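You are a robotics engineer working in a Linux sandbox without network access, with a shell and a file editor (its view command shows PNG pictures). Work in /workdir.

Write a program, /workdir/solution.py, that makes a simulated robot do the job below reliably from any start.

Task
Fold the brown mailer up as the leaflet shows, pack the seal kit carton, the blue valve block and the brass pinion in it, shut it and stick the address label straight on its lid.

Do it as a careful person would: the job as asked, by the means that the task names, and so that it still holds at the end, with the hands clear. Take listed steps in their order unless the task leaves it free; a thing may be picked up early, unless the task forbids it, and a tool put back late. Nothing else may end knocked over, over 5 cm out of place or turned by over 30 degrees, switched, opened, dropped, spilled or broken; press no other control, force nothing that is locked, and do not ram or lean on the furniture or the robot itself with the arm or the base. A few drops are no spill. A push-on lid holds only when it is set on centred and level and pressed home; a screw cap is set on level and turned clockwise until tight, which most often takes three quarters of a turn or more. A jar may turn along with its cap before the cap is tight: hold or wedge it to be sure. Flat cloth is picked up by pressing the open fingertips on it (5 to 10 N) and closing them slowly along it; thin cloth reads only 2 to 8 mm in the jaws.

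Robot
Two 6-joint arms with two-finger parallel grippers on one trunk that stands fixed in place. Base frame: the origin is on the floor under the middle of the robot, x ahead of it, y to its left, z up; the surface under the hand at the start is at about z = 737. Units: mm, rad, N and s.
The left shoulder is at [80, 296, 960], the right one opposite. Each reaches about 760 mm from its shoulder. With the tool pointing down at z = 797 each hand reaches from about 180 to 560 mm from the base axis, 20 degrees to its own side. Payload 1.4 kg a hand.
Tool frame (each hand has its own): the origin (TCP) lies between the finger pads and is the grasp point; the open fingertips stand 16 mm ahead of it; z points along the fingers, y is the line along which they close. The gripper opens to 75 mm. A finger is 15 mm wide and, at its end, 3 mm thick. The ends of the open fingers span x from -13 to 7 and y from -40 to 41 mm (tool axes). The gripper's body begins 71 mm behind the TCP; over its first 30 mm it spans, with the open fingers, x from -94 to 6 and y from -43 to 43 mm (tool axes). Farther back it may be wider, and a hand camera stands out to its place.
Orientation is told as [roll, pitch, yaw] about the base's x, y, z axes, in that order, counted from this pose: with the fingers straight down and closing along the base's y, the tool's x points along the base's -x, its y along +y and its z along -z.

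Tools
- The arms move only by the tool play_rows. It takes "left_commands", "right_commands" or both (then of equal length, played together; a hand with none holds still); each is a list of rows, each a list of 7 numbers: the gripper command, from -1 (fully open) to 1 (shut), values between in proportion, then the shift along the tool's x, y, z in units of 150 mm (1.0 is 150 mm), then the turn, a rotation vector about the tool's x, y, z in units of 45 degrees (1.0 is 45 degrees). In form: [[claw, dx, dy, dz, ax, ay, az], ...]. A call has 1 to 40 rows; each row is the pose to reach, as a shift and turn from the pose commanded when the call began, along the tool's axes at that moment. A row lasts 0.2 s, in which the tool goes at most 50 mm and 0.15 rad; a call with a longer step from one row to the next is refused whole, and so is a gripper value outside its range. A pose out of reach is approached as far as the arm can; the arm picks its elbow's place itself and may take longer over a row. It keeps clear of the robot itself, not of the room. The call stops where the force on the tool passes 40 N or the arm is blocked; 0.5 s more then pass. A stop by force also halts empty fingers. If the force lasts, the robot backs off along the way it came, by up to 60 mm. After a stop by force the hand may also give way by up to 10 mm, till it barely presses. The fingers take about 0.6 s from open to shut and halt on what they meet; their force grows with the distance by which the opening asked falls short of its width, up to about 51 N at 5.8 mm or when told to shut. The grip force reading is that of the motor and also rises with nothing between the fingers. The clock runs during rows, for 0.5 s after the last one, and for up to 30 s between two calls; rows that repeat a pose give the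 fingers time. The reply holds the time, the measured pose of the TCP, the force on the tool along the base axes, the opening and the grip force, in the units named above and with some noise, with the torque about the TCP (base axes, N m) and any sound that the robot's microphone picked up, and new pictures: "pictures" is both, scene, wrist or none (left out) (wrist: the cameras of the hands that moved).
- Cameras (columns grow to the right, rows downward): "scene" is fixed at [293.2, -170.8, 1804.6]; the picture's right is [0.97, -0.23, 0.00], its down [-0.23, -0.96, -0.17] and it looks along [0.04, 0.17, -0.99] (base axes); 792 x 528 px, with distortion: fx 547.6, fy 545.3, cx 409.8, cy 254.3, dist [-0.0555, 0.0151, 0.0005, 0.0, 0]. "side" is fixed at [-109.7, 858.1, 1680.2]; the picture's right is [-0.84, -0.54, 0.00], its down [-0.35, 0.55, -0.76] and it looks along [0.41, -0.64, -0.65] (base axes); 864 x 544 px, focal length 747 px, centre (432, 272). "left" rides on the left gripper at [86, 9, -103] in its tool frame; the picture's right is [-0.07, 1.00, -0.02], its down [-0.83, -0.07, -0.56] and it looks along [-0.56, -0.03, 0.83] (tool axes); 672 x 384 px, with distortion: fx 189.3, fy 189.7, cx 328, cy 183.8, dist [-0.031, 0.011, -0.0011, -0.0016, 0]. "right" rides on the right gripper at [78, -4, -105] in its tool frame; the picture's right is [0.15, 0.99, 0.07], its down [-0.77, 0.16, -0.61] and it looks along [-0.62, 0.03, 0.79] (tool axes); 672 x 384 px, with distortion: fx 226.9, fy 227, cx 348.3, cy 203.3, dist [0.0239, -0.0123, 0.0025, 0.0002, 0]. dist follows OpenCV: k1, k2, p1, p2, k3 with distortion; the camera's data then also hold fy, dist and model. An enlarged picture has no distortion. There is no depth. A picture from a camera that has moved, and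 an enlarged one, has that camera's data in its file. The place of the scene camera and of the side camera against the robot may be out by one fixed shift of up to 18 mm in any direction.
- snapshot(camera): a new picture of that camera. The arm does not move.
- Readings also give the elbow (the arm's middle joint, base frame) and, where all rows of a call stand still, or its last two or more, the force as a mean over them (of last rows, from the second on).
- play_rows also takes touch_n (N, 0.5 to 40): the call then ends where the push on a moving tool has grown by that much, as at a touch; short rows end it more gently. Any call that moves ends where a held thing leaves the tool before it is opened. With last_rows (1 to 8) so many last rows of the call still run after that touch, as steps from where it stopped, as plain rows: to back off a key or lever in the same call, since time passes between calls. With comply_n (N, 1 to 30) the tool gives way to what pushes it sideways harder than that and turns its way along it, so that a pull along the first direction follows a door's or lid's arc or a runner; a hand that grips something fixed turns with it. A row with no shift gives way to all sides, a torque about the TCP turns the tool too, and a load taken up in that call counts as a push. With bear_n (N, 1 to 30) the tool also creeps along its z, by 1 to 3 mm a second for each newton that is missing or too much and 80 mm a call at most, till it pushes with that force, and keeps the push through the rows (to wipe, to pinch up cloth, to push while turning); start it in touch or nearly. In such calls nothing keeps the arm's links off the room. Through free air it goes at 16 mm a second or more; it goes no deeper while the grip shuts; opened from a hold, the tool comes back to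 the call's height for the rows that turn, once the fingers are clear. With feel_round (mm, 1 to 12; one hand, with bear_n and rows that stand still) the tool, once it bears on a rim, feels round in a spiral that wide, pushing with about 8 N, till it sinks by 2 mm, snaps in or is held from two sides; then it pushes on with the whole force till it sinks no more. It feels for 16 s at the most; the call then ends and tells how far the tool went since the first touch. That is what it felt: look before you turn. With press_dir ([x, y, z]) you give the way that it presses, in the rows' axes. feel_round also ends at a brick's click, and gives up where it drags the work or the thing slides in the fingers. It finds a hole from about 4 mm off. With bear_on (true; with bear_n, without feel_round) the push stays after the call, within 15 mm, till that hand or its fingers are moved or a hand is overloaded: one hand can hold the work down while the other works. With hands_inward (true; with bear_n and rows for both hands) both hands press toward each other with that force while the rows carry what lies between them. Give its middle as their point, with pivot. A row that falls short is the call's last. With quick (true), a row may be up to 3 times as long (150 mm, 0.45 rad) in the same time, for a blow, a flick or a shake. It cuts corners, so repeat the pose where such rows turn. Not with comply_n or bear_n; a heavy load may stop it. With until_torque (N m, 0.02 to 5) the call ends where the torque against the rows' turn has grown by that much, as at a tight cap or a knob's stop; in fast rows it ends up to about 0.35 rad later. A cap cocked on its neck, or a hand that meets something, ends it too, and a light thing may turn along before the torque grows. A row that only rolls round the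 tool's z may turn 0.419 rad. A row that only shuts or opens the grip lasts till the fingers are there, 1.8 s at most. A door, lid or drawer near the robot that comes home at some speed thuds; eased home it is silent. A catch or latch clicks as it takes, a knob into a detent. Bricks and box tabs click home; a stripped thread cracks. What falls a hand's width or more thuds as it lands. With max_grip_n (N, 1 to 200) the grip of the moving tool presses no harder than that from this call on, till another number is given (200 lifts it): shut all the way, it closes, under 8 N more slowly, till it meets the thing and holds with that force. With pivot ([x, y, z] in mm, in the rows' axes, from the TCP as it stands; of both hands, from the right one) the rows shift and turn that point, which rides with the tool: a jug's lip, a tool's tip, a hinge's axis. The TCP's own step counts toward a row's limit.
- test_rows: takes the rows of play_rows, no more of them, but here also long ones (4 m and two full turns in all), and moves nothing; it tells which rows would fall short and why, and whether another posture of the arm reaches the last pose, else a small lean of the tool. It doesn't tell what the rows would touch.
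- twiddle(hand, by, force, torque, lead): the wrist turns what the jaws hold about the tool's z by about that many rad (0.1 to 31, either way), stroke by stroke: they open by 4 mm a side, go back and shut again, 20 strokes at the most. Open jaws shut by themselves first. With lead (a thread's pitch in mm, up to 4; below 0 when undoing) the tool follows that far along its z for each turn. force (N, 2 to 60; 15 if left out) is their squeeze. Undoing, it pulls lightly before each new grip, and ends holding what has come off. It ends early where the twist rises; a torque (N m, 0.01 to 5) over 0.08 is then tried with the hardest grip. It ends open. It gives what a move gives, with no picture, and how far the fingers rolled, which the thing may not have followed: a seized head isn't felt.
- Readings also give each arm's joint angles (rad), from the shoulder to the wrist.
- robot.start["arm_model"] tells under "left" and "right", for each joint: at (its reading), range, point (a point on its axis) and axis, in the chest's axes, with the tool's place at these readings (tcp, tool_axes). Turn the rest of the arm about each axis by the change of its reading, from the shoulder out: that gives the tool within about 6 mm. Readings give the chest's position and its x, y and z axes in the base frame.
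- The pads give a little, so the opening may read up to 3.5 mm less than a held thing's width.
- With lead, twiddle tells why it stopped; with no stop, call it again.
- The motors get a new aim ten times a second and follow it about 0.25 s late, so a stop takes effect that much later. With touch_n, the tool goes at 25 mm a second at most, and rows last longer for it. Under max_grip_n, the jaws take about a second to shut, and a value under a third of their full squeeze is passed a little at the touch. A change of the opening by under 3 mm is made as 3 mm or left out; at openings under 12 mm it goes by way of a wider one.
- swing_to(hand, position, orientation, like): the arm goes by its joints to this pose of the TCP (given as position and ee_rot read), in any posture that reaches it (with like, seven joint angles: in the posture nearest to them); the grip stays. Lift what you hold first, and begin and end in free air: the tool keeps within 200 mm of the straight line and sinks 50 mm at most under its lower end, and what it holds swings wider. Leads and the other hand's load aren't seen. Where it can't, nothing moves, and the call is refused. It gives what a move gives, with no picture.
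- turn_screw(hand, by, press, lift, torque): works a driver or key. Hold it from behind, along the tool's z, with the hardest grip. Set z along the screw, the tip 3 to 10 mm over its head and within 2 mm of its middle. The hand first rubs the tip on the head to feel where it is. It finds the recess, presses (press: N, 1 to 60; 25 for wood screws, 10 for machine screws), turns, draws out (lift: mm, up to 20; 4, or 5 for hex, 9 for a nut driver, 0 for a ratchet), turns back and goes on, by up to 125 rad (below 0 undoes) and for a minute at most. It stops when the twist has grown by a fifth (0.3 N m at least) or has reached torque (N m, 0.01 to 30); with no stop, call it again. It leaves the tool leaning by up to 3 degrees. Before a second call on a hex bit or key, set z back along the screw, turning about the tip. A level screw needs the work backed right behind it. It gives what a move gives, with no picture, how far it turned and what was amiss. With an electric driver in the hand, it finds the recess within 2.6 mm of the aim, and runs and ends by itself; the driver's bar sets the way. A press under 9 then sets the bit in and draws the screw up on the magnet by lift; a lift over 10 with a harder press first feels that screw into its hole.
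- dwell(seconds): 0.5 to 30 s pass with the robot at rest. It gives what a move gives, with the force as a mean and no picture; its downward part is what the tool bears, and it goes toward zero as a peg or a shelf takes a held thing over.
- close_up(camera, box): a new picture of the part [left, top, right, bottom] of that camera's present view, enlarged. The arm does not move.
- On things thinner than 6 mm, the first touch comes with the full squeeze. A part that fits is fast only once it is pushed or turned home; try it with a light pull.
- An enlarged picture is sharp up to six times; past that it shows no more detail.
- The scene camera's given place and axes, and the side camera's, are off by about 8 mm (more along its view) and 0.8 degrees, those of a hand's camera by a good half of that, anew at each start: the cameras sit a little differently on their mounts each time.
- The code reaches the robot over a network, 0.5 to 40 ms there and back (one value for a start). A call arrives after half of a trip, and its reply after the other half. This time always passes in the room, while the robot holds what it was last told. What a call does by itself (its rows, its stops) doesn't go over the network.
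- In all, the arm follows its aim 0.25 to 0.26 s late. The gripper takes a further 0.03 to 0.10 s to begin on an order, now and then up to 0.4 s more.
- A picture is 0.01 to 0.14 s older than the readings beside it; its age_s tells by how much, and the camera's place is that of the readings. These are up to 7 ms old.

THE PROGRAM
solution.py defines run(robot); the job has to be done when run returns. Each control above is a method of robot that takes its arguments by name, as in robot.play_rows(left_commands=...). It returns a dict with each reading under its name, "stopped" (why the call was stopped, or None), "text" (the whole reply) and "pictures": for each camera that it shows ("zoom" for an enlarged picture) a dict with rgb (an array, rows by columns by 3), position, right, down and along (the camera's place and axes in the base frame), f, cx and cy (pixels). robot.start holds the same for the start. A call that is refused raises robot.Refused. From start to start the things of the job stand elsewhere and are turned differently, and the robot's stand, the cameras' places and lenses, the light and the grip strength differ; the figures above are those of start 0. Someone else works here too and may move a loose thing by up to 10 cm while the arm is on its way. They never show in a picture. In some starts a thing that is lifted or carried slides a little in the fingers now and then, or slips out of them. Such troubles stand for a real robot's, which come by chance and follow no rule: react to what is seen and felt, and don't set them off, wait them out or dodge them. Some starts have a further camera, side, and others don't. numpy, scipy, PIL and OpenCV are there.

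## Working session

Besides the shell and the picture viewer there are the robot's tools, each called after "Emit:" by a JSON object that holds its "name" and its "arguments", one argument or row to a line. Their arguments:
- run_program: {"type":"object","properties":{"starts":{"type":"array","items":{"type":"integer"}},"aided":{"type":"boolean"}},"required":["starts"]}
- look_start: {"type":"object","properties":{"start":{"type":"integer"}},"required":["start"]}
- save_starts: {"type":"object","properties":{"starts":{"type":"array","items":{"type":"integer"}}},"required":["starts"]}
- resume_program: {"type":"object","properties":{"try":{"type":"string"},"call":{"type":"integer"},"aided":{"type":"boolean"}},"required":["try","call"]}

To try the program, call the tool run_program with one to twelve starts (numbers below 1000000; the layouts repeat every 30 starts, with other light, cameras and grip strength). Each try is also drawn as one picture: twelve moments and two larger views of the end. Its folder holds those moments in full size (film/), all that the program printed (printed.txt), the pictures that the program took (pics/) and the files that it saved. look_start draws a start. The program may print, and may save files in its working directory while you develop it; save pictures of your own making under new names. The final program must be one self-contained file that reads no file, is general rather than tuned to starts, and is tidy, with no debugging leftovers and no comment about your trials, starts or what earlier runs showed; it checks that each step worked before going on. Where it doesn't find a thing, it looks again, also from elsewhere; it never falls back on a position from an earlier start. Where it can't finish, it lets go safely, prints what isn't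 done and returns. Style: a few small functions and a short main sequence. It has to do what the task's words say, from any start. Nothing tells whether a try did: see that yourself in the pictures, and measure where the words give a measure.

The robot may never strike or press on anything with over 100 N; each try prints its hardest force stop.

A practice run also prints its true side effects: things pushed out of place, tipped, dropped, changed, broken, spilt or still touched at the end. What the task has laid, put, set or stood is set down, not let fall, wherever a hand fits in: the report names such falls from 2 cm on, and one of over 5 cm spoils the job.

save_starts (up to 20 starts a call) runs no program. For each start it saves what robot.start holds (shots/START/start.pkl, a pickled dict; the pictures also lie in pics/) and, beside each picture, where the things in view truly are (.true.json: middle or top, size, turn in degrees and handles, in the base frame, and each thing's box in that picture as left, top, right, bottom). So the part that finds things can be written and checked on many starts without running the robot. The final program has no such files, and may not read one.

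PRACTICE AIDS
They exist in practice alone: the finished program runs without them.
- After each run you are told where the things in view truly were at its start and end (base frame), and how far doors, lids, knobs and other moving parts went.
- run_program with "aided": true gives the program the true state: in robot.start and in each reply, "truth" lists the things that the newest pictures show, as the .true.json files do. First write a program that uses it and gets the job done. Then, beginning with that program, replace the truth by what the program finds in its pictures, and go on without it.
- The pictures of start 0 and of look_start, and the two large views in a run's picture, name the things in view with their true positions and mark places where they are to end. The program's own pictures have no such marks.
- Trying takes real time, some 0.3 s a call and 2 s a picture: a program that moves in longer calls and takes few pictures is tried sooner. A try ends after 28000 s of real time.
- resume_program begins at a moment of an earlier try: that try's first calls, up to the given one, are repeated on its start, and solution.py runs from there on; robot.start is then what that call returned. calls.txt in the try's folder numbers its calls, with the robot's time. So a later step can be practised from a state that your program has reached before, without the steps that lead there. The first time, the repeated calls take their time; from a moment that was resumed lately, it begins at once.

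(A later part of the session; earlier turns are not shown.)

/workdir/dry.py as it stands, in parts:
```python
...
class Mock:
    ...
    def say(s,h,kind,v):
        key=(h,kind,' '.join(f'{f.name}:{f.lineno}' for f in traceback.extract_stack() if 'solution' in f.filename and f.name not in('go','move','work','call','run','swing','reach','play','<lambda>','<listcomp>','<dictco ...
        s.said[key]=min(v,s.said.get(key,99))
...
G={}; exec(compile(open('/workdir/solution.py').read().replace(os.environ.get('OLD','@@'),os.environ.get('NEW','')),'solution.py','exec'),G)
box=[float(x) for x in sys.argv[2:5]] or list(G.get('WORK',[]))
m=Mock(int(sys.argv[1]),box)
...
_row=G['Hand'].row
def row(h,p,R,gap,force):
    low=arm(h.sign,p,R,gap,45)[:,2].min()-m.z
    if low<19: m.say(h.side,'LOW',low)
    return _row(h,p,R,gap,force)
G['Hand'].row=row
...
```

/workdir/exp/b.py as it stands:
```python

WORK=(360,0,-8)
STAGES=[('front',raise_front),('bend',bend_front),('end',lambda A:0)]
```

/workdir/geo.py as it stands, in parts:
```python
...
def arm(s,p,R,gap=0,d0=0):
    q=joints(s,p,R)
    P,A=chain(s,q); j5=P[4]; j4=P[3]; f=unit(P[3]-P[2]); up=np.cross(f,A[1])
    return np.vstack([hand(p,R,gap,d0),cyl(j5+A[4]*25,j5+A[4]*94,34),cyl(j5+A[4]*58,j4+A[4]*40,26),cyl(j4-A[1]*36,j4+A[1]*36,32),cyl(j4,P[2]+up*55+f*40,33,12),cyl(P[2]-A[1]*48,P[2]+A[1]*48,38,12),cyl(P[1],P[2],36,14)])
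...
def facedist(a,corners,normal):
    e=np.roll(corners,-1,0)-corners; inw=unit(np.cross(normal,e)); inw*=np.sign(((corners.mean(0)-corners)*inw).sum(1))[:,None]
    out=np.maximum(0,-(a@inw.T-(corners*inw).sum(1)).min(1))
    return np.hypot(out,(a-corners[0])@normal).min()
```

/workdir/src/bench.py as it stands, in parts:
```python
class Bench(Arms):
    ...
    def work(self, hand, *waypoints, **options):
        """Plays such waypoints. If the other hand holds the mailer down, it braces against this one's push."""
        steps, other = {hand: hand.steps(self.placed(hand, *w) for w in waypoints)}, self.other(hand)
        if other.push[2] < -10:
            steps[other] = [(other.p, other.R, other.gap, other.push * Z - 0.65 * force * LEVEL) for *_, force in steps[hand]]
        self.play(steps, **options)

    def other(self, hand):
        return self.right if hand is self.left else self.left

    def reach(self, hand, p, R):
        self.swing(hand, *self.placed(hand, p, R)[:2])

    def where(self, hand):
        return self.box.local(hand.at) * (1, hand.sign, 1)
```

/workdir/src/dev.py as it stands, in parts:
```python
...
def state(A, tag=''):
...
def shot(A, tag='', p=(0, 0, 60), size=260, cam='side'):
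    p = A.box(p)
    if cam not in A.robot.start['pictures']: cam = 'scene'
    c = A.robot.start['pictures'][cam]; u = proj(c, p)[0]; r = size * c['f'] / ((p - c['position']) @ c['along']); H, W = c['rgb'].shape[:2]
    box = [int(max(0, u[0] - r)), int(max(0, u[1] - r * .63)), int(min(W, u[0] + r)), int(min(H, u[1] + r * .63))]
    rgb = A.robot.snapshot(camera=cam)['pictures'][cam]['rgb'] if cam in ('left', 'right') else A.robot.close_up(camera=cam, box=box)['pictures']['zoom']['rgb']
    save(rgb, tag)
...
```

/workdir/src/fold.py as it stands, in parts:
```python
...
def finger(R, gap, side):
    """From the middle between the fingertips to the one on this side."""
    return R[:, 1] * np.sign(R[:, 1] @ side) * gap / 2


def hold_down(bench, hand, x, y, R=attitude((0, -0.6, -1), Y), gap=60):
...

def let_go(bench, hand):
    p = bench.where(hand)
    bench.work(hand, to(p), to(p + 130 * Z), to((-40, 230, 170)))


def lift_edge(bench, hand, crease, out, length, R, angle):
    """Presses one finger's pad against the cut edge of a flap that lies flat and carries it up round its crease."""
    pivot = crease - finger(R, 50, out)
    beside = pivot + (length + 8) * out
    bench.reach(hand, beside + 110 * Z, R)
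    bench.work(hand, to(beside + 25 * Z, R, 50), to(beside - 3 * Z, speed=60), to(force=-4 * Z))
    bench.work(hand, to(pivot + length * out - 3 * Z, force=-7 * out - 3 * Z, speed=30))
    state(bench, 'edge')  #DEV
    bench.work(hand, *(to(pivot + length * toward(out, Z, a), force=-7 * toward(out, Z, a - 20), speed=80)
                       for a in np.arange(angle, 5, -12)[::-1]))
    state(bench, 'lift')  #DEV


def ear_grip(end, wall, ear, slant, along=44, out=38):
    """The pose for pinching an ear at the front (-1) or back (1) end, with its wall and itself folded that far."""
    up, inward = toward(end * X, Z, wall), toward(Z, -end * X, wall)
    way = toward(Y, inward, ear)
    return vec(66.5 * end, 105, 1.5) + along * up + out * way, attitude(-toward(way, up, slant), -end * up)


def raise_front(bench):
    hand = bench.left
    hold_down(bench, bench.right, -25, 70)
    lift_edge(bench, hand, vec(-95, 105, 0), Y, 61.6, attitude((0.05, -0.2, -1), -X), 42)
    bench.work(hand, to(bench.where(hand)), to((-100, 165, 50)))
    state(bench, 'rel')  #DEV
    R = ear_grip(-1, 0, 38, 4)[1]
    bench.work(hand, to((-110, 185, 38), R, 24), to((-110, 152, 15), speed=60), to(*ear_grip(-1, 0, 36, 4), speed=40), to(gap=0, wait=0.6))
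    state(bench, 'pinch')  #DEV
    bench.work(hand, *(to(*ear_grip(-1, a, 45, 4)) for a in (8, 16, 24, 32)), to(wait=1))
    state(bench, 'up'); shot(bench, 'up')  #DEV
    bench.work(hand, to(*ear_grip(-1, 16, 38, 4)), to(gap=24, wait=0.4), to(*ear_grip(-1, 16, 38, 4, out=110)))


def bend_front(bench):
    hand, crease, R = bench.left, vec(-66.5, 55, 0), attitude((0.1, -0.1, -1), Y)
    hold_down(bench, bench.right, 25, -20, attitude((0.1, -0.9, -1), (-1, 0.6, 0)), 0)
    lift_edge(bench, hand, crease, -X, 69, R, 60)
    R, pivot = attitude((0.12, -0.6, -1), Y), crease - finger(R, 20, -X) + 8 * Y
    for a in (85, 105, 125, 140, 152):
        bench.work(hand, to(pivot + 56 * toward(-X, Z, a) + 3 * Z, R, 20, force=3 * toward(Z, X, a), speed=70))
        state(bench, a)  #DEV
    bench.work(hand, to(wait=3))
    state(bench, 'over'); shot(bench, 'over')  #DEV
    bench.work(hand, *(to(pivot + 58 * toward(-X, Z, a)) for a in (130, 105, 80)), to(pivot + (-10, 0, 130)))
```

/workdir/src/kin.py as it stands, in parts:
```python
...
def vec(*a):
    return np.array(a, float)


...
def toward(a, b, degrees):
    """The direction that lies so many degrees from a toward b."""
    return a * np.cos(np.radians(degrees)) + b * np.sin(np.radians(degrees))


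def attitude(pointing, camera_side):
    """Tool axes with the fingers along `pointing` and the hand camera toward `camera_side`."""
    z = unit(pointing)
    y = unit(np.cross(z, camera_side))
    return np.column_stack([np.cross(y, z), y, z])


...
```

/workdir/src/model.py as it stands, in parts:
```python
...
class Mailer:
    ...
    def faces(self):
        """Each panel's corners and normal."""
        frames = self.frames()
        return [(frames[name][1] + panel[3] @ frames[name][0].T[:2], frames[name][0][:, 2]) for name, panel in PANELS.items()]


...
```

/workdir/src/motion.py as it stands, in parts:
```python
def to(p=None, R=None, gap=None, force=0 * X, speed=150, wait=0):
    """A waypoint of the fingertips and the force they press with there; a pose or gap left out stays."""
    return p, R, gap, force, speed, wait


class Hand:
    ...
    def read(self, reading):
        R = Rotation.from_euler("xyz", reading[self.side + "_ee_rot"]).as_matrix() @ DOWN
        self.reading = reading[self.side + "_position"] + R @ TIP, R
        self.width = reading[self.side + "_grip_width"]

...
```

```bash
cd /workdir && cat >> src/fold.py <<'E'


def fold_front_ear(bench, hand):
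    """One finger swings the ear in and squeezes it toward the wall, which the other finger backs."""
    R, hinge = attitude((0.05, -0.45, -1), Y), (-66.5, 105, 1.5) + 45 * toward(-X, Z, bench.box.fold["front"])

    def straddle(angle, behind):
        inner = 38 * toward(Y, X, angle) + 4 * toward(X, -Y, angle)
        return to(hinge + (inner[0] - behind) / 2 * X + inner[1] * Y, R, max(inner[0] + behind, 0), speed=60)

    bench.reach(hand, hinge + (-14, 40, 80), R)
    bench.work(hand, to(gap=0), to(hinge + (-14, 40, 0)))
    for a, b in (20, -14), (50, -10), (75, 14), (95, 14), (120, 10), (145, 4), (160, 2):
        bench.work(hand, straddle(a, b))
        state(bench, a)  #DEV
    bench.work(hand, to(wait=2), straddle(130, 8), straddle(100, 12), straddle(75, 12), to(hinge + (12, 15, 80)))


def fold_back_ear(bench, hand):
    crease, R = vec(90, 105, 0), attitude((0.08, -0.2, -1), -X)
    lift_edge(bench, hand, crease, Y, 61.6, R, 60)
    for a in (85, 110, 130, 148, 160):
        bench.work(hand, to(crease - finger(R, 16, Y) + 46 * toward(Y, Z, a) + 3 * Z, gap=16, force=1.5 * toward(Z, -Y, a), speed=70))
        state(bench, a)  #DEV
    bench.work(hand, to(wait=2), *(to(crease - finger(R, 16, Y) + 48 * toward(Y, Z, a)) for a in (135, 110, 80)), to(crease + 130 * Z))


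def fold_ears(bench, hand):
    hold_down(bench, bench.other(hand), 30, 60)
    fold_front_ear(bench, hand)
    state(bench, 'front ear')  #DEV
    fold_back_ear(bench, hand)
    let_go(bench, bench.other(hand))
E
sed -i 's/inner = 38 \* toward(Y, X, angle) + 4 \* toward(X, -Y, angle)/inner = 38 * toward(Y, X, angle) - 3 * toward(X, -Y, angle)/' src/fold.py
sed -i "s/('bend',bend_front),/('bend',bend_front),('earsL',lambda A:fold_ears(A,A.left)),('earsR',lambda A:fold_ears(A,A.right)),/" exp/b.py; ./mk exp/b.py from=031_start0:bend && python3 dry.py 0 366 0 -8
```

```text
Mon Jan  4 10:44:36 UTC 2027
resume 031_start0 call 52
!! left BODY raise_front:518=25
!! right LOW bend_front:527>hold_down:479=-1 fold_ears:564>hold_down:479=-47 fold_ears:564>hold_down:482=-20 fold_ears:568>let_go:488=-8
!! right BODY fold_ears:565>fold_front_ear:547=23
!! left LOW fold_ears:568>let_go:488=-11
dry: t 109 calls 71
```

```bash
cd /workdir && python3 - <<'E'
s=open('src/fold.py').read()
s=s.replace("attitude((0.1, -0.9, -1), (-1, 0.6, 0)), 0)","attitude((0, -0.8, -1), -X), 0)").replace("attitude((0.1, -0.1, -1), Y)","attitude((0.1, -0.25, -1), Y)")
s=s.replace("(20, -14), (50, -10)","(20, 14), (50, 14)")
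s=s.replace("to(pivot + (-10, 0, 130)))\n","to(pivot + (-10, 0, 130)))\n    bench.box.fold[\"front\"][:] = 85\n")
open('src/fold.py','w').write(s)
s=open('dry.py').read()
s=s.replace("    return _row(h,p,R,gap,force)","""    a=arm(h.sign,p,R,gap,45); h.dry=p,R
    for n,(c,nn) in zip(G['PANELS'],BENCH[0].box.faces() if BENCH[0].box else []):
        if c[:,2].max()>m.z+12:
            near=a[((a>c.min(0)-12)&(a<c.max(0)+12)).all(1)]
            if len(near) and facedist(near,c,nn)<8: m.say(h.side,n,facedist(near,c,nn))
    return _row(h,p,R,gap,force)
BENCH=[]; _init=G['Bench'].__init__
def init(s,r): _init(s,r); BENCH.append(s)
G['Bench'].__init__=init
G['Hand'].at=property(lambda h:h.p)""")
open('dry.py','w').write(s)
E
./mk exp/b.py from=031_start0:bend && python3 dry.py 0 366 0 -8
```

```text
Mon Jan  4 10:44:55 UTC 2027
resume 031_start0 call 52
!! left BODY raise_front:518=25
dry: t 111 calls 71
```

Emit:
{"name": "resume_program", "arguments": {
  "try": "031_start0",
  "call": 52,
  "aided": true
}}

```text
start 0: the program ran to its end; ended at 149 s after 60 calls; force stops 0; side effects: none; picture: runs/033_start0/film.png
truly, at the start (base frame, mm): brown mailer middle [382.0, 15.0, 739.0], turned -96.0 degrees; seal kit carton middle [328.0, 345.0, 746.0], turned 45.0 degrees; brown mailer inside top [386.0, 15.0, 740.0], turned -96.0 degrees; blue valve block middle [481.0, 296.0, 745.0], turned -13.0 degrees; brass pinion middle [250.0, 260.0, 745.0], turned 61.0 degrees; address label middle [371.0, -345.0, 812.0], turned -84.0 degrees; label feeder middle [406.0, -342.0, 775.0], turned -84.0 degrees; brown mailer left front ear middle [297.0, 161.0, 739.0], turned to -0.0 degrees (shut 90.0, open 0.0); brown mailer left inner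 wall middle [408.0, 238.0, 739.0], turned to 0.0 degrees (shut 90.0, open 0.0); brown mailer left wall top middle [403.0, 199.0, 739.0], turned to 0.0 degrees (shut 90.0, open 0.0); brown mailer left outer wall middle [399.0, 160.0, 739.0], turned to 0.0 degrees (shut 90.0, open 0.0); brown mailer right inner wall middle [357.0, -207.0, 739.0], turned to 0.0 degrees (shut 90.0, open 0.0); brown mailer right wall top middle [362.0, -168.0, 739.0], turned to 0.0 degrees (shut 90.0, open 0.0); brown mailer front wall middle [280.0, 27.0, 739.0], turned to 0.0 degrees (shut 90.0, open 0.0); brown mailer left back ear middle [499.0, 138.0, 739.0], turned to 0.0 degrees (shut 90.0, open 0.0); brown mailer right outer wall middle [366.0, -129.0, 739.0], turned to -0.0 degrees (shut 90.0, open 0.0)
truly, at the end (base frame, mm): brown mailer middle [368.0, 1.0, 739.0], turned -98.0 degrees; seal kit carton middle [328.0, 345.0, 746.0], turned 45.0 degrees; brown mailer inside top [371.0, 0.0, 740.0], turned -98.0 degrees; blue valve block middle [481.0, 296.0, 745.0], turned -13.0 degrees; brass pinion middle [250.0, 260.0, 745.0], turned 61.0 degrees; address label middle [371.0, -345.0, 812.0], turned -84.0 degrees; brown mailer right back ear middle [453.0, -119.0, 769.0], turned to 85.6 degrees (shut 90.0, open 0.0); brown mailer right outer wall middle [347.0, -143.0, 739.0], turned to 0.0 degrees (shut 90.0, open 0.0); brown mailer back wall middle [470.0, -13.0, 739.0], turned to -0.0 degrees (shut 90.0, open 0.0); brown mailer right wall top middle [342.0, -182.0, 739.0], turned to 0.0 degrees (shut 90.0, open 0.0); brown mailer left inner wall middle [399.0, 223.0, 739.0], turned to -0.0 degrees (shut 90.0, open 0.0); brown mailer right lid wing middle [553.0, -151.0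, 739.0], turned to 0.0 degrees (shut 90.0, open 0.0); brown mailer left front ear middle [301.0, 146.0, 769.0], turned to 16.0 degrees (shut 90.0, open 0.0); brown mailer left wall top middle [393.0, 184.0, 739.0], turned to 0.0 degrees (shut 90.0, open 0.0); brown mailer right inner wall middle [337.0, -221.0, 739.0], turned to -0.0 degrees (shut 90.0, open 0.0); brown mailer left outer wall middle [388.0, 145.0, 739.0], turned to 0.0 degrees (shut 90.0, open 0.0)
truly, parts that move: brown mailer left front ear turns from 90 (shut) to 0 (open) degrees: -0 at the start, -0 to 21.3 on the way, 16 at the end; brown mailer left inner wall turns from 90 (shut) to 0 (open) degrees: 0 at the start, 0 to 0 on the way, -0 at the end; brown mailer left wall top turns from 90 (shut) to 0 (open) degrees: 0 at the start, 0 to 0 on the way, 0 at the end; brown mailer left outer wall turns from 90 (shut) to 0 (open) degrees: 0 at the start, 0 to 0 on the way, 0 at the end; brown mailer right inner wall turns from 90 (shut) to 0 (open) degrees: 0 at the start, 0 to 0 on the way, -0 at the end; brown mailer right wall top turns from 90 (shut) to 0 (open) degrees: 0 at the start, 0 to 0.1 on the way, 0 at the end; brown mailer front wall turns from 90 (shut) to 0 (open) degrees: 0 at the start, 0 to 95.2 on the way, 44.5 at the end; brown mailer left back ear turns from 90 (shut) to 0 (open) degrees: 0 at the start, 0 to 150.8 on the way, 83.6 at the end
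```

```bash
cd /workdir && ./last 1 2 672
```

```text
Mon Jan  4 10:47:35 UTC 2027
== runs/033_start0
== bend call 52
[hold] 58 l=(-92,191,78 e 2,1,1 w24 F0.2,0.8,0.5 N1) r=(21,15,-3 e 4,5,6 w0 F-0.0,0.6,-16.9 N18) box=366,1,739,-8,0 FW=13 LFE=21
[edge] 63 l=(-109,52,3 e -1,3,-3 w50 F6.6,0.2,-5.1 N12) r=(16,14,-4 e 9,6,7 w0 F-4.2,0.1,-16.6 N17) FW=8
[lift] 64 l=(-75,53,56 e -1,2,6 w50 F3.5,1.3,1.1 N6) FW=60
[85] 66 l=(-61,55,63 e -0,8,-3 w20 F3.5,1.1,-0.2 N3) r=(19,15,-3 e 6,5,6 w0 F-1.7,0.5,-17.0 N19) FW=84
[105] 66 l=(-49,56,61 e 7,7,-3 w21 F3.7,1.4,-2.0 N8) FW=95
[125] 68 l=(-49,59,45 e 25,4,4 w21 F5.2,1.4,-2.2 N8)
[140] 68 l=(-51,60,33 e 37,3,7 w21 F5.5,1.6,-3.0 N8)
[152] 69 l=(-52,62,21 e 45,1,9 w21 F6.0,1.6,-3.7 N10) FW=93
[over] 73 r=(21,14,-3 e 4,6,6 w0 F-0.1,0.6,-17.3 N17)
[bend done] 75 l=(-67,61,128 e 0,2,3 w20 F-0.3,1.2,2.2 N4) FW=52
== earsL call 66
[hold] 80 r=(28,-65,2 e 2,5,1 w60 F0.0,1.3,-18.8 N17)
[20] 84 l=(-74,142,48 e 2,-0,-2 w24 F0.1,-0.4,-1.5 N2) FW=45 LFE=16
[50] 85 l=(-66,133,47 e 2,-1,-0 w41 F-0.0,0.0,-0.2 N6)
[75] 86 l=(-60,119,48 e 1,-2,-1 w50 F0.1,-0.2,-1.3 N3)
[95] 87 l=(-60,107,47 e 1,-3,-1 w53 F0.2,0.1,-0.9 N2)
[120] 88 l=(-59,90,47 e 1,-1,-0 w44 F0.4,-0.1,-0.8 N5)
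[145] 89 l=(-62,76,47 e 2,-0,-0 w28 F0.2,0.1,-0.4 N2)
[160] 90 l=(-64,70,47 e 1,1,-1 w18 F0.4,0.0,-0.9 N1)
[front ear] 95 l=(-62,121,125 e 3,-1,2 w47 F-0.1,0.1,1.0 N2)
[edge] 99 l=(90,135,6 e -0,7,-4 w50 F-0.0,-6.1,-4.1 N9) r=(27,-61,2 e 3,1,1 w60 F0.1,5.3,-18.2 N21)
[lift] 100 l=(90,118,48 e -0,-7,10 w50 F-0.4,-6.0,-1.7 N11) LBE=44
[85] 101 l=(91,112,61 e -1,-11,-11 w16 F0.3,-4.0,-4.0 N11) r=(28,-64,2 e 2,4,1 w60 F0.1,2.3,-18.6 N19) LBE=71
[110] 102 l=(91,76,63 e -1,6,-15 w16 F0.0,-1.8,-4.8 N11) LBE=106
[130] 103 l=(90,59,46 e 0,9,-6 w16 F0.3,-0.0,-2.5 N2) LBE=131
[148] 104 l=(89,56,32 e 1,2,-3 w16 F0.2,-0.6,-2.3 N7) LBE=142
[160] 105 l=(90,53,27 e 0,1,-6 w16 F0.3,-0.6,-3.5 N4) LBE=151
[earsL done] 112 l=(88,104,126 e 2,1,4 w16 F-0.1,0.5,1.4 N4) r=(-38,-230,170 e -2,0,0 w60 F-0.1,0.3,0.2 N6) LBE=84
== earsR call 89
[hold] 116 l=(30,64,4 e 0,-4,-1 w60 F-1.1,-0.7,-18.9 N19)
[20] 120 r=(-72,-142,46 e -0,1,0 w24 F-0.4,-0.1,0.4 N3)
[50] 121 r=(-63,-133,47 e -0,1,-1 w41 F-0.0,0.2,-0.9 N6)
[75] 122 r=(-61,-119,45 e 1,2,1 w50 F-0.2,-0.4,0.7 N6)
[95] 123 r=(-58,-105,47 e -0,0,-1 w50 F-0.0,-0.2,-0.3 N3)
[120] 124 r=(-57,-89,47 e -1,-0,-1 w44 F-0.1,0.1,-0.3 N4)
[145] 125 r=(-60,-76,47 e -0,1,-1 w28 F0.1,-0.1,-0.5 N2)
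[160] 126 r=(-64,-71,46 e 1,1,0 w18 F-0.0,0.1,0.0 N2)
[front ear] 131 r=(-60,-120,124 e 2,-0,2 w47 F-0.4,-0.3,1.8 N3)
[edge] 135 l=(29,62,4 e 1,-2,-1 w60 F-0.9,-4.9,-19.0 N19) r=(91,-139,4 e -1,-4,-2 w50 F0.2,6.3,-3.7 N9) box=368,1,739,-8,0
[lift] 136 r=(91,-113,54 e -1,1,4 w50 F-0.8,4.9,-2.5 N7) RBE=54
[85] 137 l=(30,63,4 e 0,-3,-1 w60 F-1.2,-1.5,-18.8 N19) r=(91,-102,62 e -1,1,-12 w16 F0.1,3.5,-4.9 N6) RBE=83
[110] 138 r=(92,-72,59 e -2,-10,-11 w16 F0.4,0.9,-3.7 N7) RBE=113
[130] 139 r=(91,-60,47 e -1,-7,-7 w16 F0.1,0.2,-2.6 N4) RBE=129
[148] 140 r=(90,-57,31 e 0,-1,-2 w16 F0.0,0.4,-1.8 N4) RBE=143
[160] 141 r=(90,-53,21 e 0,-1,-1 w16 F0.0,0.2,-1.7 N10) RBE=155
[earsR done] 149 l=(-38,230,168 e -2,-0,2 w60 F-0.0,0.2,1.3 N4) r=(87,-105,124 e 3,-0,6 w16 F-0.2,-0.8,2.5 N1) RBE=86
== end call 112
[end done] 149 
```

```bash
cd /workdir && python3 - <<'E'
s=open('src/fold.py').read()
s=s.replace("to(*ear_grip(-1, 16, 38, 4, out=110)))\n","""to(*ear_grip(-1, 16, 38, 4, out=85)))
    R = attitude((0, -0.3, -1), -X)
    bench.work(hand, to((-110, 155, 60), R, 0), to((-112, 156, 3), speed=80), to(force=-4 * Z, wait=2))
    state(bench, 'flat')  #DEV
    bench.work(hand, to((-110, 156, 90)))
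""")
s=s.replace('''    for a in (85, 105, 125, 140, 152):
        bench.work(hand, to(pivot + 56 * toward(-X, Z, a) + 3 * Z, R, 20, force=3 * toward(Z, X, a), speed=70))''','''    for a, f in (80, 4), (95, 6), (110, 6.5), (125, 6), (140, 5), (152, 4):
        bench.work(hand, to(pivot + 56 * toward(-X, Z, a) + 3 * Z, R, 20, force=f * toward(Z, X, a), speed=70))''')
s=s.replace("45, 4)) for a in (8, 16, 24, 32)","43, 4)) for a in (10, 20, 30)")
open('src/fold.py','w').write(s)
E
./mk exp/b.py from=018_start0:front stop=earsL && python3 dry.py 0 366 0 -8
```

```text
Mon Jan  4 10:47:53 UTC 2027
resume 018_start0 call 41
!! left BODY raise_front:518=25
dry: t 47 calls 28
```

Emit:
{"name": "resume_program", "arguments": {
  "try": "018_start0",
  "call": 41,
  "aided": true
}}

```text
start 0: the program ran to its end; ended at 81 s after 28 calls; force stops 0; side effects: sp box is still touched; picture: runs/034_start0/film.png
truly, at the start (base frame, mm): brown mailer middle [382.0, 15.0, 739.0], turned -96.0 degrees; seal kit carton middle [328.0, 345.0, 746.0], turned 45.0 degrees; brown mailer inside top [386.0, 15.0, 740.0], turned -96.0 degrees; blue valve block middle [481.0, 296.0, 745.0], turned -13.0 degrees; brass pinion middle [250.0, 260.0, 745.0], turned 61.0 degrees; address label middle [371.0, -345.0, 812.0], turned -84.0 degrees; label feeder middle [406.0, -342.0, 775.0], turned -84.0 degrees; brown mailer left front ear middle [297.0, 161.0, 739.0], turned to -0.0 degrees (shut 90.0, open 0.0); brown mailer left inner wall middle [408.0, 238.0, 739.0], turned to 0.0 degrees (shut 90.0, open 0.0); brown mailer left wall top middle [403.0, 199.0, 739.0], turned to 0.0 degrees (shut 90.0, open 0.0); brown mailer left outer wall middle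 [399.0, 160.0, 739.0], turned to 0.0 degrees (shut 90.0, open 0.0); brown mailer right inner wall middle [357.0, -207.0, 739.0], turned to 0.0 degrees (shut 90.0, open 0.0); brown mailer right wall top middle [362.0, -168.0, 739.0], turned to 0.0 degrees (shut 90.0, open 0.0); brown mailer front wall middle [280.0, 27.0, 739.0], turned to 0.0 degrees (shut 90.0, open 0.0); brown mailer left back ear middle [499.0, 138.0, 739.0], turned to 0.0 degrees (shut 90.0, open 0.0); brown mailer right outer wall middle [366.0, -129.0, 739.0], turned to -0.0 degrees (shut 90.0, open 0.0)
truly, at the end (base frame, mm): brown mailer middle [368.0, 0.0, 739.0], turned -98.0 degrees; seal kit carton middle [328.0, 345.0, 746.0], turned 45.0 degrees; brown mailer inside top [372.0, 0.0, 740.0], turned -98.0 degrees; blue valve block middle [481.0, 296.0, 745.0], turned -13.0 degrees; brass pinion middle [250.0, 260.0, 745.0], turned 61.0 degrees; address label middle [371.0, -345.0, 812.0], turned -84.0 degrees; brown mailer back wall middle [470.0, -15.0, 739.0], turned to 0.0 degrees (shut 90.0, open 0.0); brown mailer front wall middle [297.0, 11.0, 774.0], turned to 81.3 degrees (shut 90.0, open 0.0); brown mailer left front ear middle [315.0, 144.0, 773.0], turned to -2.1 degrees (shut 90.0, open 0.0); brown mailer left outer wall middle [389.0, 144.0, 739.0], turned to 0.0 degrees (shut 90.0, open 0.0); brown mailer left back ear middle [488.0, 119.0, 739.0], turned to 0.0 degrees (shut 90.0, open 0.0); brown mailer right outer wall middle [347.0, -143.0, 739.0], turned to -0.0 degrees (shut 90.0, open 0.0); brown mailer right back ear middle [449.0, -148.0, 739.0], turned to 0.6 degrees (shut 90.0, open 0.0); brown mailer right front ear middle [276.0, -123.0, 773.0], turned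 to -2.9 degrees (shut 90.0, open 0.0); brown mailer left wall top middle [394.0, 183.0, 739.0], turned to 1.2 degrees (shut 90.0, open 0.0); brown mailer lid middle [570.0, -29.0, 739.0], turned to -0.0 degrees (shut 90.0, open 0.0)
truly, parts that move: brown mailer left front ear turns from 90 (shut) to 0 (open) degrees: -0 at the start, -17.3 to 42.8 on the way, -2.1 at the end; brown mailer left inner wall turns from 90 (shut) to 0 (open) degrees: 0 at the start, 0 to 0 on the way, -0 at the end; brown mailer left wall top turns from 90 (shut) to 0 (open) degrees: 0 at the start, 0 to 1.5 on the way, 1.2 at the end; brown mailer left outer wall turns from 90 (shut) to 0 (open) degrees: 0 at the start, -1.9 to 0 on the way, 0 at the end; brown mailer right inner wall turns from 90 (shut) to 0 (open) degrees: 0 at the start, 0 to 0 on the way, -0 at the end; brown mailer right wall top turns from 90 (shut) to 0 (open) degrees: 0 at the start, 0 to 0.1 on the way, 0.1 at the end; brown mailer front wall turns from 90 (shut) to 0 (open) degrees: 0 at the start, 0 to 142.3 on the way, 81.3 at the end; brown mailer left back ear turns from 90 (shut) to 0 (open) degrees: 0 at the start, 0 to 0 on the way, 0 at the end
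```

```bash
cd /workdir && ./last 1 2 672
```

```text
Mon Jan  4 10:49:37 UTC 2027
== runs/034_start0
== front call 41
[hold] 36 l=(-172,404,201 e -9,-7,0 w75 F0.3,-0.2,1.4 N1) r=(-26,-73,2 e 1,3,1 w60 F0.2,1.2,-18.9 N19) box=366,1,739,-8,0
[edge] 40 l=(-94,138,5 e -1,4,-3 w50 F-0.1,-6.1,-5.0 N9) r=(-27,-70,3 e 2,-0,-0 w60 F0.3,5.3,-18.5 N19)
[lift] 41 l=(-95,125,43 e -0,1,3 w50 F-0.2,-5.3,0.1 N5) LFE=38
[rel] 42 l=(-98,164,49 e -2,1,1 w50 F0.0,-0.1,0.7 N3) r=(-26,-73,2 e 1,3,1 w60 F0.2,1.1,-18.9 N17) LFE=14
[pinch] 47 l=(-110,137,25 e -1,-2,-1 w2 F0.7,-2.5,-1.9 N2) LFE=36
[up] 50 l=(-90,134,47 e -2,-1,-1 w2 F-0.6,-0.9,-0.4 N3) FW=29 LFE=43
[flat] 57 l=(-112,156,4 e 0,-0,-1 w0 F-0.3,-0.1,-4.3 N3) FW=3 LFE=0
[front done] 58 l=(-111,156,87 e 1,0,3 w0 F0.1,0.8,2.6 N2) FW=8 LFE=8
== bend call 54
[hold] 64 r=(22,16,-3 e 3,4,6 w0 F0.1,0.6,-16.9 N14)
[edge] 68 l=(-109,51,3 e -2,4,-4 w50 F6.4,0.2,-4.9 N10) r=(17,15,-4 e 8,5,7 w0 F-4.2,-0.2,-16.3 N16)
[lift] 70 l=(-76,52,56 e 0,3,6 w50 F4.0,1.4,0.9 N6) FW=58
[80] 71 l=(-59,54,64 e -7,9,-5 w21 F3.5,1.5,0.7 N4) r=(18,16,-4 e 7,4,7 w0 F-2.3,-0.1,-16.4 N18) FW=85
[95] 72 l=(-41,56,65 e -11,7,-6 w21 F4.0,1.8,0.7 N9) r=(17,15,-4 e 8,5,7 w0 F-3.7,-0.4,-16.3 N16) FW=102
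[110] 72 l=(-29,56,63 e -9,7,-7 w21 F4.7,1.4,-2.2 N13) FW=114 LOW=-2
[125] 74 l=(-14,59,54 e -11,4,-4 w20 F3.1,1.1,-2.3 N10) box=368,0,739,-8,0 FW=129 LFE=0 LOW=0
[140] 74 l=(-8,60,49 e -6,3,-9 w20 F3.0,-0.7,-7.5 N9) r=(20,15,-3 e 5,5,6 w0 F-2.1,0.2,-16.6 N17) FW=136 LFE=-2 RFE=-3
[152] 75 l=(-5,60,44 e -3,3,-14 w20 F3.2,-2.2,-11.4 N13) FW=142 LFE=-14 RFE=-12
[over] 79 l=(-5,58,44 e -2,5,-13 w20 F1.5,-2.0,-7.3 N9) r=(22,14,-3 e 3,6,6 w0 F-0.1,0.7,-17.0 N16) LFE=-17 RFE=-16
[bend done] 81 l=(-69,64,130 e 2,-1,1 w20 F0.1,0.3,0.3 N3) FW=81 LFE=-2 RFE=-3
== earsL call 69
```

```bash
cd /workdir
python3 - <<'E'
s=open('src/fold.py').read()
s=s.replace('["front"][:] = 85','["front"][:] = 81').replace("56 * toward(-X, Z, a) + 3 * Z, R, 20, force=f","53 * toward(-X, Z, a) + 3 * Z, R, 20, force=f")
s+='''

def raise_back(bench):
    """The right hand swings the back wall up by its ear and keeps hold of it."""
    hand = bench.right

    def grip(wall):
        p, R = ear_grip(1, wall, 88, wall * 0.52, 44, 46)
        return p + 12 * R[:, 2], R

    hold_down(bench, bench.left, 0, 20)
    bench.reach(hand, grip(0)[0] + 110 * Z, grip(0)[1])
    bench.work(hand, to(gap=36), to(*grip(0), speed=80), to(gap=0, wait=1.2), max_grip_n=8)
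    state(bench, 'pinch')  #DEV
    for a in (15, 30, 45, 60, 75, 87):
        bench.work(hand, to(*grip(a), force=3 * toward(Z, -X, a + 46), speed=50))
        state(bench, a)  #DEV
    bench.work(hand, to(wait=0.4), max_grip_n=200)
    bench.work(hand, to(force=-6 * Z))
    state(bench, 'held'); shot(bench, 'held')  #DEV
    let_go(bench, bench.left)


def roll_side(bench, hand):
    R, foot, ridge = attitude((0.05, -0.2, -1), -X), vec(-35, 108.3, 0), vec(-35, 104, 74)
    lift_edge(bench, hand, foot, Y, 150, R, 40, 4)
    pivot = foot - finger(R, 50, Y)
    bench.work(hand, *(to(pivot + 138 * toward(Y, Z, a)) for a in (55, 70, 85)))
    state(bench, 'up'); shot(bench, 'up')  #DEV
    bench.work(hand, *(to(pivot + r * toward(Y, Z, a)) for r, a in ((140, 65), (160, 45), (190, 50))), to(foot + 185 * toward(Y, Z, 38), gap=0))
    state(bench, 'rel')  #DEV
    bench.work(hand, to(foot + 150 * toward(Y, Z, 30)), *(to(foot + 128 * toward(Y, Z, a)) for a in (45, 60, 75, 88)))
    state(bench, 'up2')  #DEV
    for a, gap in (110, 30), (135, 60), (160, 72), (185, 72), (205, 62), (225, 46), (245, 28), (260, 14):
        bench.work(hand, to(ridge + 52 * toward(Y, Z, a) - finger(R, gap, -Y), R, gap, 2.5 * toward(Z, -Y, a) * (1, a < 190, 1), speed=60))
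        state(bench, a)  #DEV
    shot(bench, 'in')  #DEV
    bench.work(hand, to(ridge + (0, 1, -52), attitude((0.05, 0, -1), -X), 0, wait=1))
    state(bench, 'squeeze')  #DEV
    bench.work(hand, to(gap=30), to(ridge + 70 * Z))
    shot(bench, 'done')  #DEV
'''
s=s.replace("length, R, angle):","length, R, angle, push=7):").replace("force=-7 * out","force=-push * out").replace("force=-7 * toward","force=-push * toward")
open('src/fold.py','w').write(s)
E
sed -i 's/other.push\[2\] < -10/other.push[2] < -5/' src/bench.py
cat > exp/b.py <<'E'

WORK=(366,0,-8)
def fix(A): A.box.fold['front'][:]=81; fold_ears(A,A.left)
STAGES=[('front',raise_front),('bend',bend_front),('earsL',fix),('earsR',lambda A:fold_ears(A,A.right)),('back',raise_back),('rollL',lambda A:roll_side(A,A.left)),('end',lambda A:0)]
E
./mk exp/b.py from=034_start0:earsL && python3 dry.py 0
```

```text
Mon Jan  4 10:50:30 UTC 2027
resume 034_start0 call 69
!! left BODY raise_front:518=25
!!  ARMS raise_back:594>let_go:488=6
dry: t 158 calls 108
```

```bash
cd /workdir && sed -i 's/to(p), to(p + 130 \* Z), to((-40/to(p), to(p + (0, 30, 100)), to((-40/; s/hold_down(bench, bench.left, 0, 20)/hold_down(bench, bench.left, 5, 25, attitude((0, -0.7, -1), Y))/' src/fold.py && ./mk exp/b.py from=034_start0:earsL && python3 dry.py 0
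```

```text
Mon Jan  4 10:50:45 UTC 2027
resume 034_start0 call 69
!! left BODY raise_front:518=25
dry: t 157 calls 108
```

Emit:
{"name": "resume_program", "arguments": {
  "try": "034_start0",
  "call": 69,
  "aided": true
}}

```text
start 0: the program ran to its end; ended at 199 s after 80 calls; force stops 0; side effects: sp box right back ear is still touched; picture: runs/035_start0/film.png
truly, at the start (base frame, mm): brown mailer middle [382.0, 15.0, 739.0], turned -96.0 degrees; seal kit carton middle [328.0, 345.0, 746.0], turned 45.0 degrees; brown mailer inside top [386.0, 15.0, 740.0], turned -96.0 degrees; blue valve block middle [481.0, 296.0, 745.0], turned -13.0 degrees; brass pinion middle [250.0, 260.0, 745.0], turned 61.0 degrees; address label middle [371.0, -345.0, 812.0], turned -84.0 degrees; label feeder middle [406.0, -342.0, 775.0], turned -84.0 degrees; brown mailer left front ear middle [297.0, 161.0, 739.0], turned to -0.0 degrees (shut 90.0, open 0.0); brown mailer left inner wall middle [408.0, 238.0, 739.0], turned to 0.0 degrees (shut 90.0, open 0.0); brown mailer left wall top middle [403.0, 199.0, 739.0], turned to 0.0 degrees (shut 90.0, open 0.0); brown mailer left outer wall middle [399.0, 160.0, 739.0], turned to 0.0 degrees (shut 90.0, open 0.0); brown mailer right inner wall middle [357.0, -207.0, 739.0], turned to 0.0 degrees (shut 90.0, open 0.0); brown mailer right wall top middle [362.0, -168.0, 739.0], turned to 0.0 degrees (shut 90.0, open 0.0); brown mailer front wall middle [280.0, 27.0, 739.0], turned to 0.0 degrees (shut 90.0, open 0.0); brown mailer left back ear middle [499.0, 138.0, 739.0], turned to 0.0 degrees (shut 90.0, open 0.0); brown mailer right outer wall middle [366.0, -129.0, 739.0], turned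 to -0.0 degrees (shut 90.0, open 0.0)
truly, at the end (base frame, mm): brown mailer middle [358.0, -1.0, 739.0], turned -97.0 degrees; seal kit carton middle [328.0, 345.0, 746.0], turned 45.0 degrees; brown mailer inside top [362.0, -1.0, 741.0], turned -97.0 degrees; blue valve block middle [481.0, 296.0, 745.0], turned -13.0 degrees; brass pinion middle [250.0, 260.0, 745.0], turned 61.0 degrees; address label middle [371.0, -345.0, 812.0], turned -84.0 degrees; brown mailer right back ear middle [408.0, -112.0, 785.0], turned to 90.5 degrees (shut 90.0, open 0.0); brown mailer right outer wall middle [341.0, -145.0, 739.0], turned to 0.6 degrees (shut 90.0, open 0.0); brown mailer right lid wing middle [489.0, -142.0, 851.0], turned to 0.7 degrees (shut 90.0, open 0.0); brown mailer right wall top middle [336.0, -184.0, 739.0], turned to 0.9 degrees (shut 90.0, open 0.0); brown mailer back wall middle [445.0, -11.0, 769.0], turned to 54.4 degrees (shut 90.0, open 0.0); brown mailer right front ear middle [271.0, -127.0, 773.0], turned to 1.2 degrees (shut 90.0, open 0.0); brown mailer left front ear middle [303.0, 141.0, 775.0], turned to 2.3 degrees (shut 90.0, open 0.0); brown mailer left back ear middle [433.0, 99.0, 786.0], turned to 83.7 degrees (shut 90.0, open 0.0); brown mailer right inner wall middle [332.0, -223.0, 740.0], turned to -0.0 degrees (shut 90.0, open 0.0); brown mailer lid middle [504.0, -18.0, 851.0], turned to -0.0 degrees (shut 90.0, open 0.0)
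truly, parts that move: brown mailer left front ear turns from 90 (shut) to 0 (open) degrees: -0 at the start, -17.3 to 42.8 on the way, 2.3 at the end; brown mailer left inner wall turns from 90 (shut) to 0 (open) degrees: 0 at the start, -1.2 to 0 on the way, -1.2 at the end; brown mailer left wall top turns from 90 (shut) to 0 (open) degrees: 0 at the start, 0 to 4.7 on the way, 4.7 at the end; brown mailer left outer wall turns from 90 (shut) to 0 (open) degrees: 0 at the start, -2.7 to 0.3 on the way, -1 at the end; brown mailer right inner wall turns from 90 (shut) to 0 (open) degrees: 0 at the start, 0 to 0 on the way, -0 at the end; brown mailer right wall top turns from 90 (shut) to 0 (open) degrees: 0 at the start, 0 to 1 on the way, 0.9 at the end; brown mailer front wall turns from 90 (shut) to 0 (open) degrees: 0 at the start, 0 to 142.3 on the way, 80.6 at the end; brown mailer left back ear turns from 90 (shut) to 0 (open) degrees: 0 at the start, 0 to 152 on the way, 83.7 at the end
```

```bash
cd /workdir && ./last 1 2 672
```

```text
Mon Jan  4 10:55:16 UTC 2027
== runs/035_start0
== earsL call 69
[hold] 86 l=(-71,65,130 e 2,-1,1 w20 F0.1,0.4,0.5 N1) r=(28,-64,1 e 2,4,2 w60 F0.1,1.0,-18.3 N17) box=367,1,739,-8,0 FW=81 LFE=-2 RFE=-3
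[20] 90 l=(-81,143,45 e 5,-1,1 w24 F0.3,0.2,0.3 N4) FW=88 LFE=9
[50] 91 l=(-77,139,44 e 10,-7,2 w41 F0.9,-1.4,-1.3 N6) FW=96 LFE=17
[75] 92 l=(-77,132,42 e 15,-14,4 w50 F1.5,-2.6,-1.9 N8) FW=103 LOW=-2 LWT=2
[95] 93 l=(-81,124,41 e 20,-19,5 w53 F1.6,-3.3,-1.8 N8)
[120] 94 l=(-82,109,40 e 21,-21,6 w44 F1.7,-3.8,-2.2 N11)
[145] 95 l=(-79,89,42 e 15,-13,4 w28 F1.3,-2.4,-1.8 N4) FW=100
[160] 96 l=(-75,78,44 e 8,-8,2 w18 F0.8,-1.4,-1.1 N2) LFE=2 LOW=0
[front ear] 100 l=(-64,115,126 e 3,5,-0 w50 F0.4,0.7,-0.0 N3) box=369,1,739,-9,0 FW=82
[edge] 104 l=(89,136,6 e 1,6,-5 w50 F-0.1,-5.8,-4.2 N9) r=(28,-60,3 e 2,0,0 w60 F0.0,5.2,-18.1 N17)
[lift] 106 l=(89,115,52 e 1,-4,6 w50 F-0.2,-5.8,-2.9 N10) LBE=48
[85] 107 l=(89,113,60 e 1,-12,-10 w16 F0.7,-4.3,-4.0 N6) r=(28,-62,2 e 2,2,1 w60 F-0.0,1.9,-18.1 N19) LBE=69
[110] 108 l=(88,76,63 e 2,6,-15 w16 F0.7,-1.9,-5.2 N8) LBE=106
[130] 109 l=(88,61,40 e 2,7,0 w16 F0.3,0.0,-0.7 N9) LBE=133
[148] 110 l=(88,55,32 e 2,3,-3 w16 F0.4,-0.5,-2.3 N9) LBE=143
[160] 110 l=(88,52,25 e 2,2,-5 w16 F0.4,-0.5,-3.1 N3) LBE=152
[earsL done] 118 l=(91,102,127 e -1,3,3 w16 F0.4,0.3,0.8 N1) r=(-38,-227,167 e -2,-3,3 w60 F-0.8,-1.0,3.4 N4) LBE=85
== earsR call 92
[hold] 121 l=(29,64,4 e 1,-4,-1 w60 F-1.2,-0.6,-18.7 N21)
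[20] 125 r=(-80,-145,46 e 5,3,-0 w24 F0.8,1.1,-3.0 N4) FW=92 RFE=4
[50] 126 r=(-77,-141,43 e 10,9,3 w41 F1.2,1.5,-2.2 N5) FW=100 RFE=11
[75] 127 r=(-81,-136,40 e 18,18,6 w50 F2.0,2.1,-1.9 N5) FW=103
[95] 129 r=(-84,-126,37 e 23,21,9 w52 F2.2,1.6,0.5 N6)
[120] 130 r=(-83,-113,37 e 21,24,9 w44 F2.3,2.6,-1.4 N7)
[145] 130 r=(-77,-91,40 e 14,15,6 w28 F1.4,1.5,-0.5 N5)
[160] 132 r=(-74,-78,42 e 8,8,3 w18 F1.0,0.6,-0.2 N3) FW=101 RFE=1
[front ear] 136 r=(-65,-120,123 e 3,-0,3 w47 F0.2,-1.2,2.0 N3) FW=82
[edge] 140 l=(29,61,4 e 1,-1,-1 w60 F-1.0,-4.9,-19.0 N18) r=(91,-138,4 e -1,-4,-2 w50 F0.1,6.2,-3.5 N13)
[lift] 142 r=(91,-113,54 e -1,2,4 w50 F-0.2,5.4,-2.8 N5) RBE=54
[85] 143 l=(29,64,4 e 1,-4,-1 w60 F-1.1,-1.6,-19.0 N19) r=(91,-107,61 e -1,6,-11 w16 F0.2,3.9,-5.0 N9) RBE=78
[110] 144 r=(91,-74,59 e -1,-8,-11 w16 F0.2,1.1,-3.9 N9) RBE=111
[130] 145 r=(90,-61,44 e 0,-7,-4 w16 F0.1,-0.1,-1.7 N3) RBE=130
[148] 146 r=(89,-57,32 e 1,-1,-3 w16 F-0.0,0.5,-2.2 N5) RBE=142
[160] 146 r=(89,-53,22 e 1,-1,-2 w16 F-0.0,0.1,-1.8 N9) RBE=154
[earsR done] 153 l=(-38,229,169 e -2,1,1 w60 F-0.1,0.2,1.0 N5) r=(88,-107,127 e 2,2,3 w16 F0.0,-0.2,1.1 N2) RBE=84
== back call 115
[hold] 157 l=(4,30,4 e 1,-5,-1 w60 F-1.3,-0.9,-19.2 N18)
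[pinch] 164 r=(110,-106,34 e 0,-1,1 w3 F0.2,-0.1,0.3 N4) RBE=88
[15] 165 r=(103,-105,41 e -5,-1,4 w3 F-2.8,-0.2,3.2 N10) BW=8
[30] 166 r=(94,-106,47 e -10,-0,5 w3 F-4.2,-0.6,4.0 N13) BW=16
[45] 167 l=(3,28,4 e 2,-3,-1 w60 F0.9,-0.5,-19.1 N19) r=(83,-107,51 e -13,1,3 w3 F-5.5,-0.1,3.8 N14) BW=26
[60] 168 r=(72,-106,54 e -18,-0,-2 w3 F-6.6,-0.2,3.0 N12) box=367,0,739,-10,0 BW=36
[75] 169 r=(60,-105,56 e -19,-1,-9 w3 F-6.4,0.5,-0.3 N10) BW=47
[87] 170 r=(52,-105,55 e -21,-2,-16 w3 F-4.6,1.3,-4.0 N7) BW=55
[held] 172 
[back done] 175 l=(-40,230,166 e -0,0,4 w60 F0.0,0.8,2.0 N2)
== rollL call 129
[edge] 179 l=(-35,234,5 e 0,-0,-3 w50 F-0.1,-4.5,-4.6 N7) r=(56,-99,55 e -19,-5,-16 w3 F-1.6,3.5,-8.1 N10) box=365,1,739,-10,0
[lift] 181 l=(-37,184,98 e 2,15,4 w50 F0.2,-0.3,1.8 N3) box=358,-1,739,-6,0 LWT=5 RBE=92
[up] 183 l=(-37,96,144 e 2,0,-1 w50 F-0.2,0.3,-0.3 N4)
[rel] 185 l=(-35,254,117 e 0,-0,-3 w0 F-0.0,-0.5,-1.4 N1)
[up2] 188 l=(-36,115,126 e 1,-2,2 w0 F-0.0,0.2,0.9 N5)
[110] 189 l=(-33,92,123 e -2,9,-3 w30 F-0.3,-0.6,-1.1 N0)
[135] 190 l=(-33,91,106 e -2,5,-1 w60 F-0.2,-0.4,-1.6 N4)
[160] 190 l=(-36,87,82 e 1,3,2 w72 F-0.0,0.1,-0.9 N2)
[185] 192 l=(-37,92,60 e 2,-4,3 w72 F-0.2,-0.3,-1.4 N3)
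[205] 192 l=(-36,90,44 e 1,-3,2 w62 F-0.2,-0.4,-1.7 N2)
[225] 193 l=(-37,92,32 e 2,-3,1 w46 F0.1,-0.6,-1.8 N1)
[245] 195 l=(-36,96,24 e 1,-1,-0 w28 F-0.0,-0.4,-1.2 N2)
[260] 195 l=(-36,103,21 e 1,-1,1 w14 F-0.1,-0.1,-0.0 N4)
[squeeze] 197 l=(-35,107,23 e 0,-2,-1 w0 F-0.2,0.3,-0.1 N2)
[rollL done] 199 l=(-37,103,142 e 2,1,2 w30 F0.2,0.2,1.1 N3)
== end call 149
[end done] 199 
```

```bash
cd /workdir
python3 - <<'E'
s=open('src/fold.py').read()
a=s.index('def fold_ears'); b=s.index('def roll_side')
s=s[:a]+'''def raise_back(bench):
    """The hands swing the back wall up by its ears, one after the other; the right one keeps hold."""
    for hand, first, last in (bench.left, 0, 45), (bench.right, 45, 87):
        p, R = ear_grip(1, first, 88, first, 44 - first / 6, 35)
        bench.reach(hand, p + 110 * Z, R)
        bench.work(hand, to(gap=36), to(p, speed=80), to(gap=0, wait=0.6), to(force=-6 * Z))
        state(bench, 'pinch')  #DEV
        if first:
            let_go(bench, bench.left, 30)
        bench.work(hand, *(to(*ear_grip(1, wall, 88, first, 44 - first / 6, 35), force=-6 * Z) for wall in np.linspace(first, last, 5)))
        state(bench, last)  #DEV
    shot(bench, 'held')  #DEV


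'''+s[b:]
s=s.replace('''def let_go(bench, hand):
    p = bench.where(hand)
    bench.work(hand, to(p), to(p + (0, 30, 100)), to((-40, 230, 170)))''','''def let_go(bench, hand, gap=None):
    p, back = bench.where(hand), -hand.R[:, 2] @ bench.box.R * (1, hand.sign, 1)
    bench.work(hand, to(p), to(gap=gap, wait=0.4), to(p + 50 * back + 50 * Z), to((-40, 230, 170)))''')
s=s.replace('''    R, hinge = attitude((0.05, -0.45, -1), Y), (-66.5, 105, 1.5) + 45 * toward(-X, Z, bench.box.fold["front"])
''','''    R, hinge, other = attitude((0.1, -0.45, -1), Y), (-66.5, 105, 1.5) + 45 * toward(-X, Z, 83), bench.other(hand)
    bench.reach(other, hinge + (0, -10, 80), R)
    bench.work(other, to(gap=40), to(hinge - 45 * Y, speed=80), to(gap=0, wait=0.6), to(force=-15 * Z))
    state(bench, 'hold')  #DEV
''').replace("to(hinge + (12, 15, 80)))\n","to(hinge + (12, 15, 80)))\n    let_go(bench, other, 30)\n")
s=s.replace('''    lift_edge(bench, hand, crease, Y, 61.6, R, 60)''','''    hold_down(bench, bench.other(hand), 30, 55)
    lift_edge(bench, hand, crease, Y, 61.6, R, 60)''').replace("to(crease + 130 * Z))\n","to(crease + 130 * Z))\n    let_go(bench, bench.other(hand))\n")
s=s.replace('''    bench.box.fold["front"][:] = 81''','''    let_go(bench, bench.right)
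    bench.box.fold["front"][:] = 81''')
open('src/fold.py','w').write(s)
E
cat > exp/b.py <<'E'

WORK=(366,0,-8)
def fix(A):
    if A.right.push.any(): let_go(A,A.right)
    fold_front_ear(A,A.left)
STAGES=[('front',raise_front),('bend',bend_front),('earsL',fix),('earsR',lambda A:fold_front_ear(A,A.right)),('bearR',lambda A:fold_back_ear(A,A.right)),('bearL',lambda A:fold_back_ear(A,A.left)),('back',raise_back),('rollL',lambda A:roll_side(A,A.left)),('end',lambda A:0)]
E
./mk exp/b.py from=034_start0:earsL stop=bearR && python3 dry.py 0
```

```text
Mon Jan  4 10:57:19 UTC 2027
resume 034_start0 call 69
!! left BODY raise_front:518=25
dry: t 93 calls 55
```

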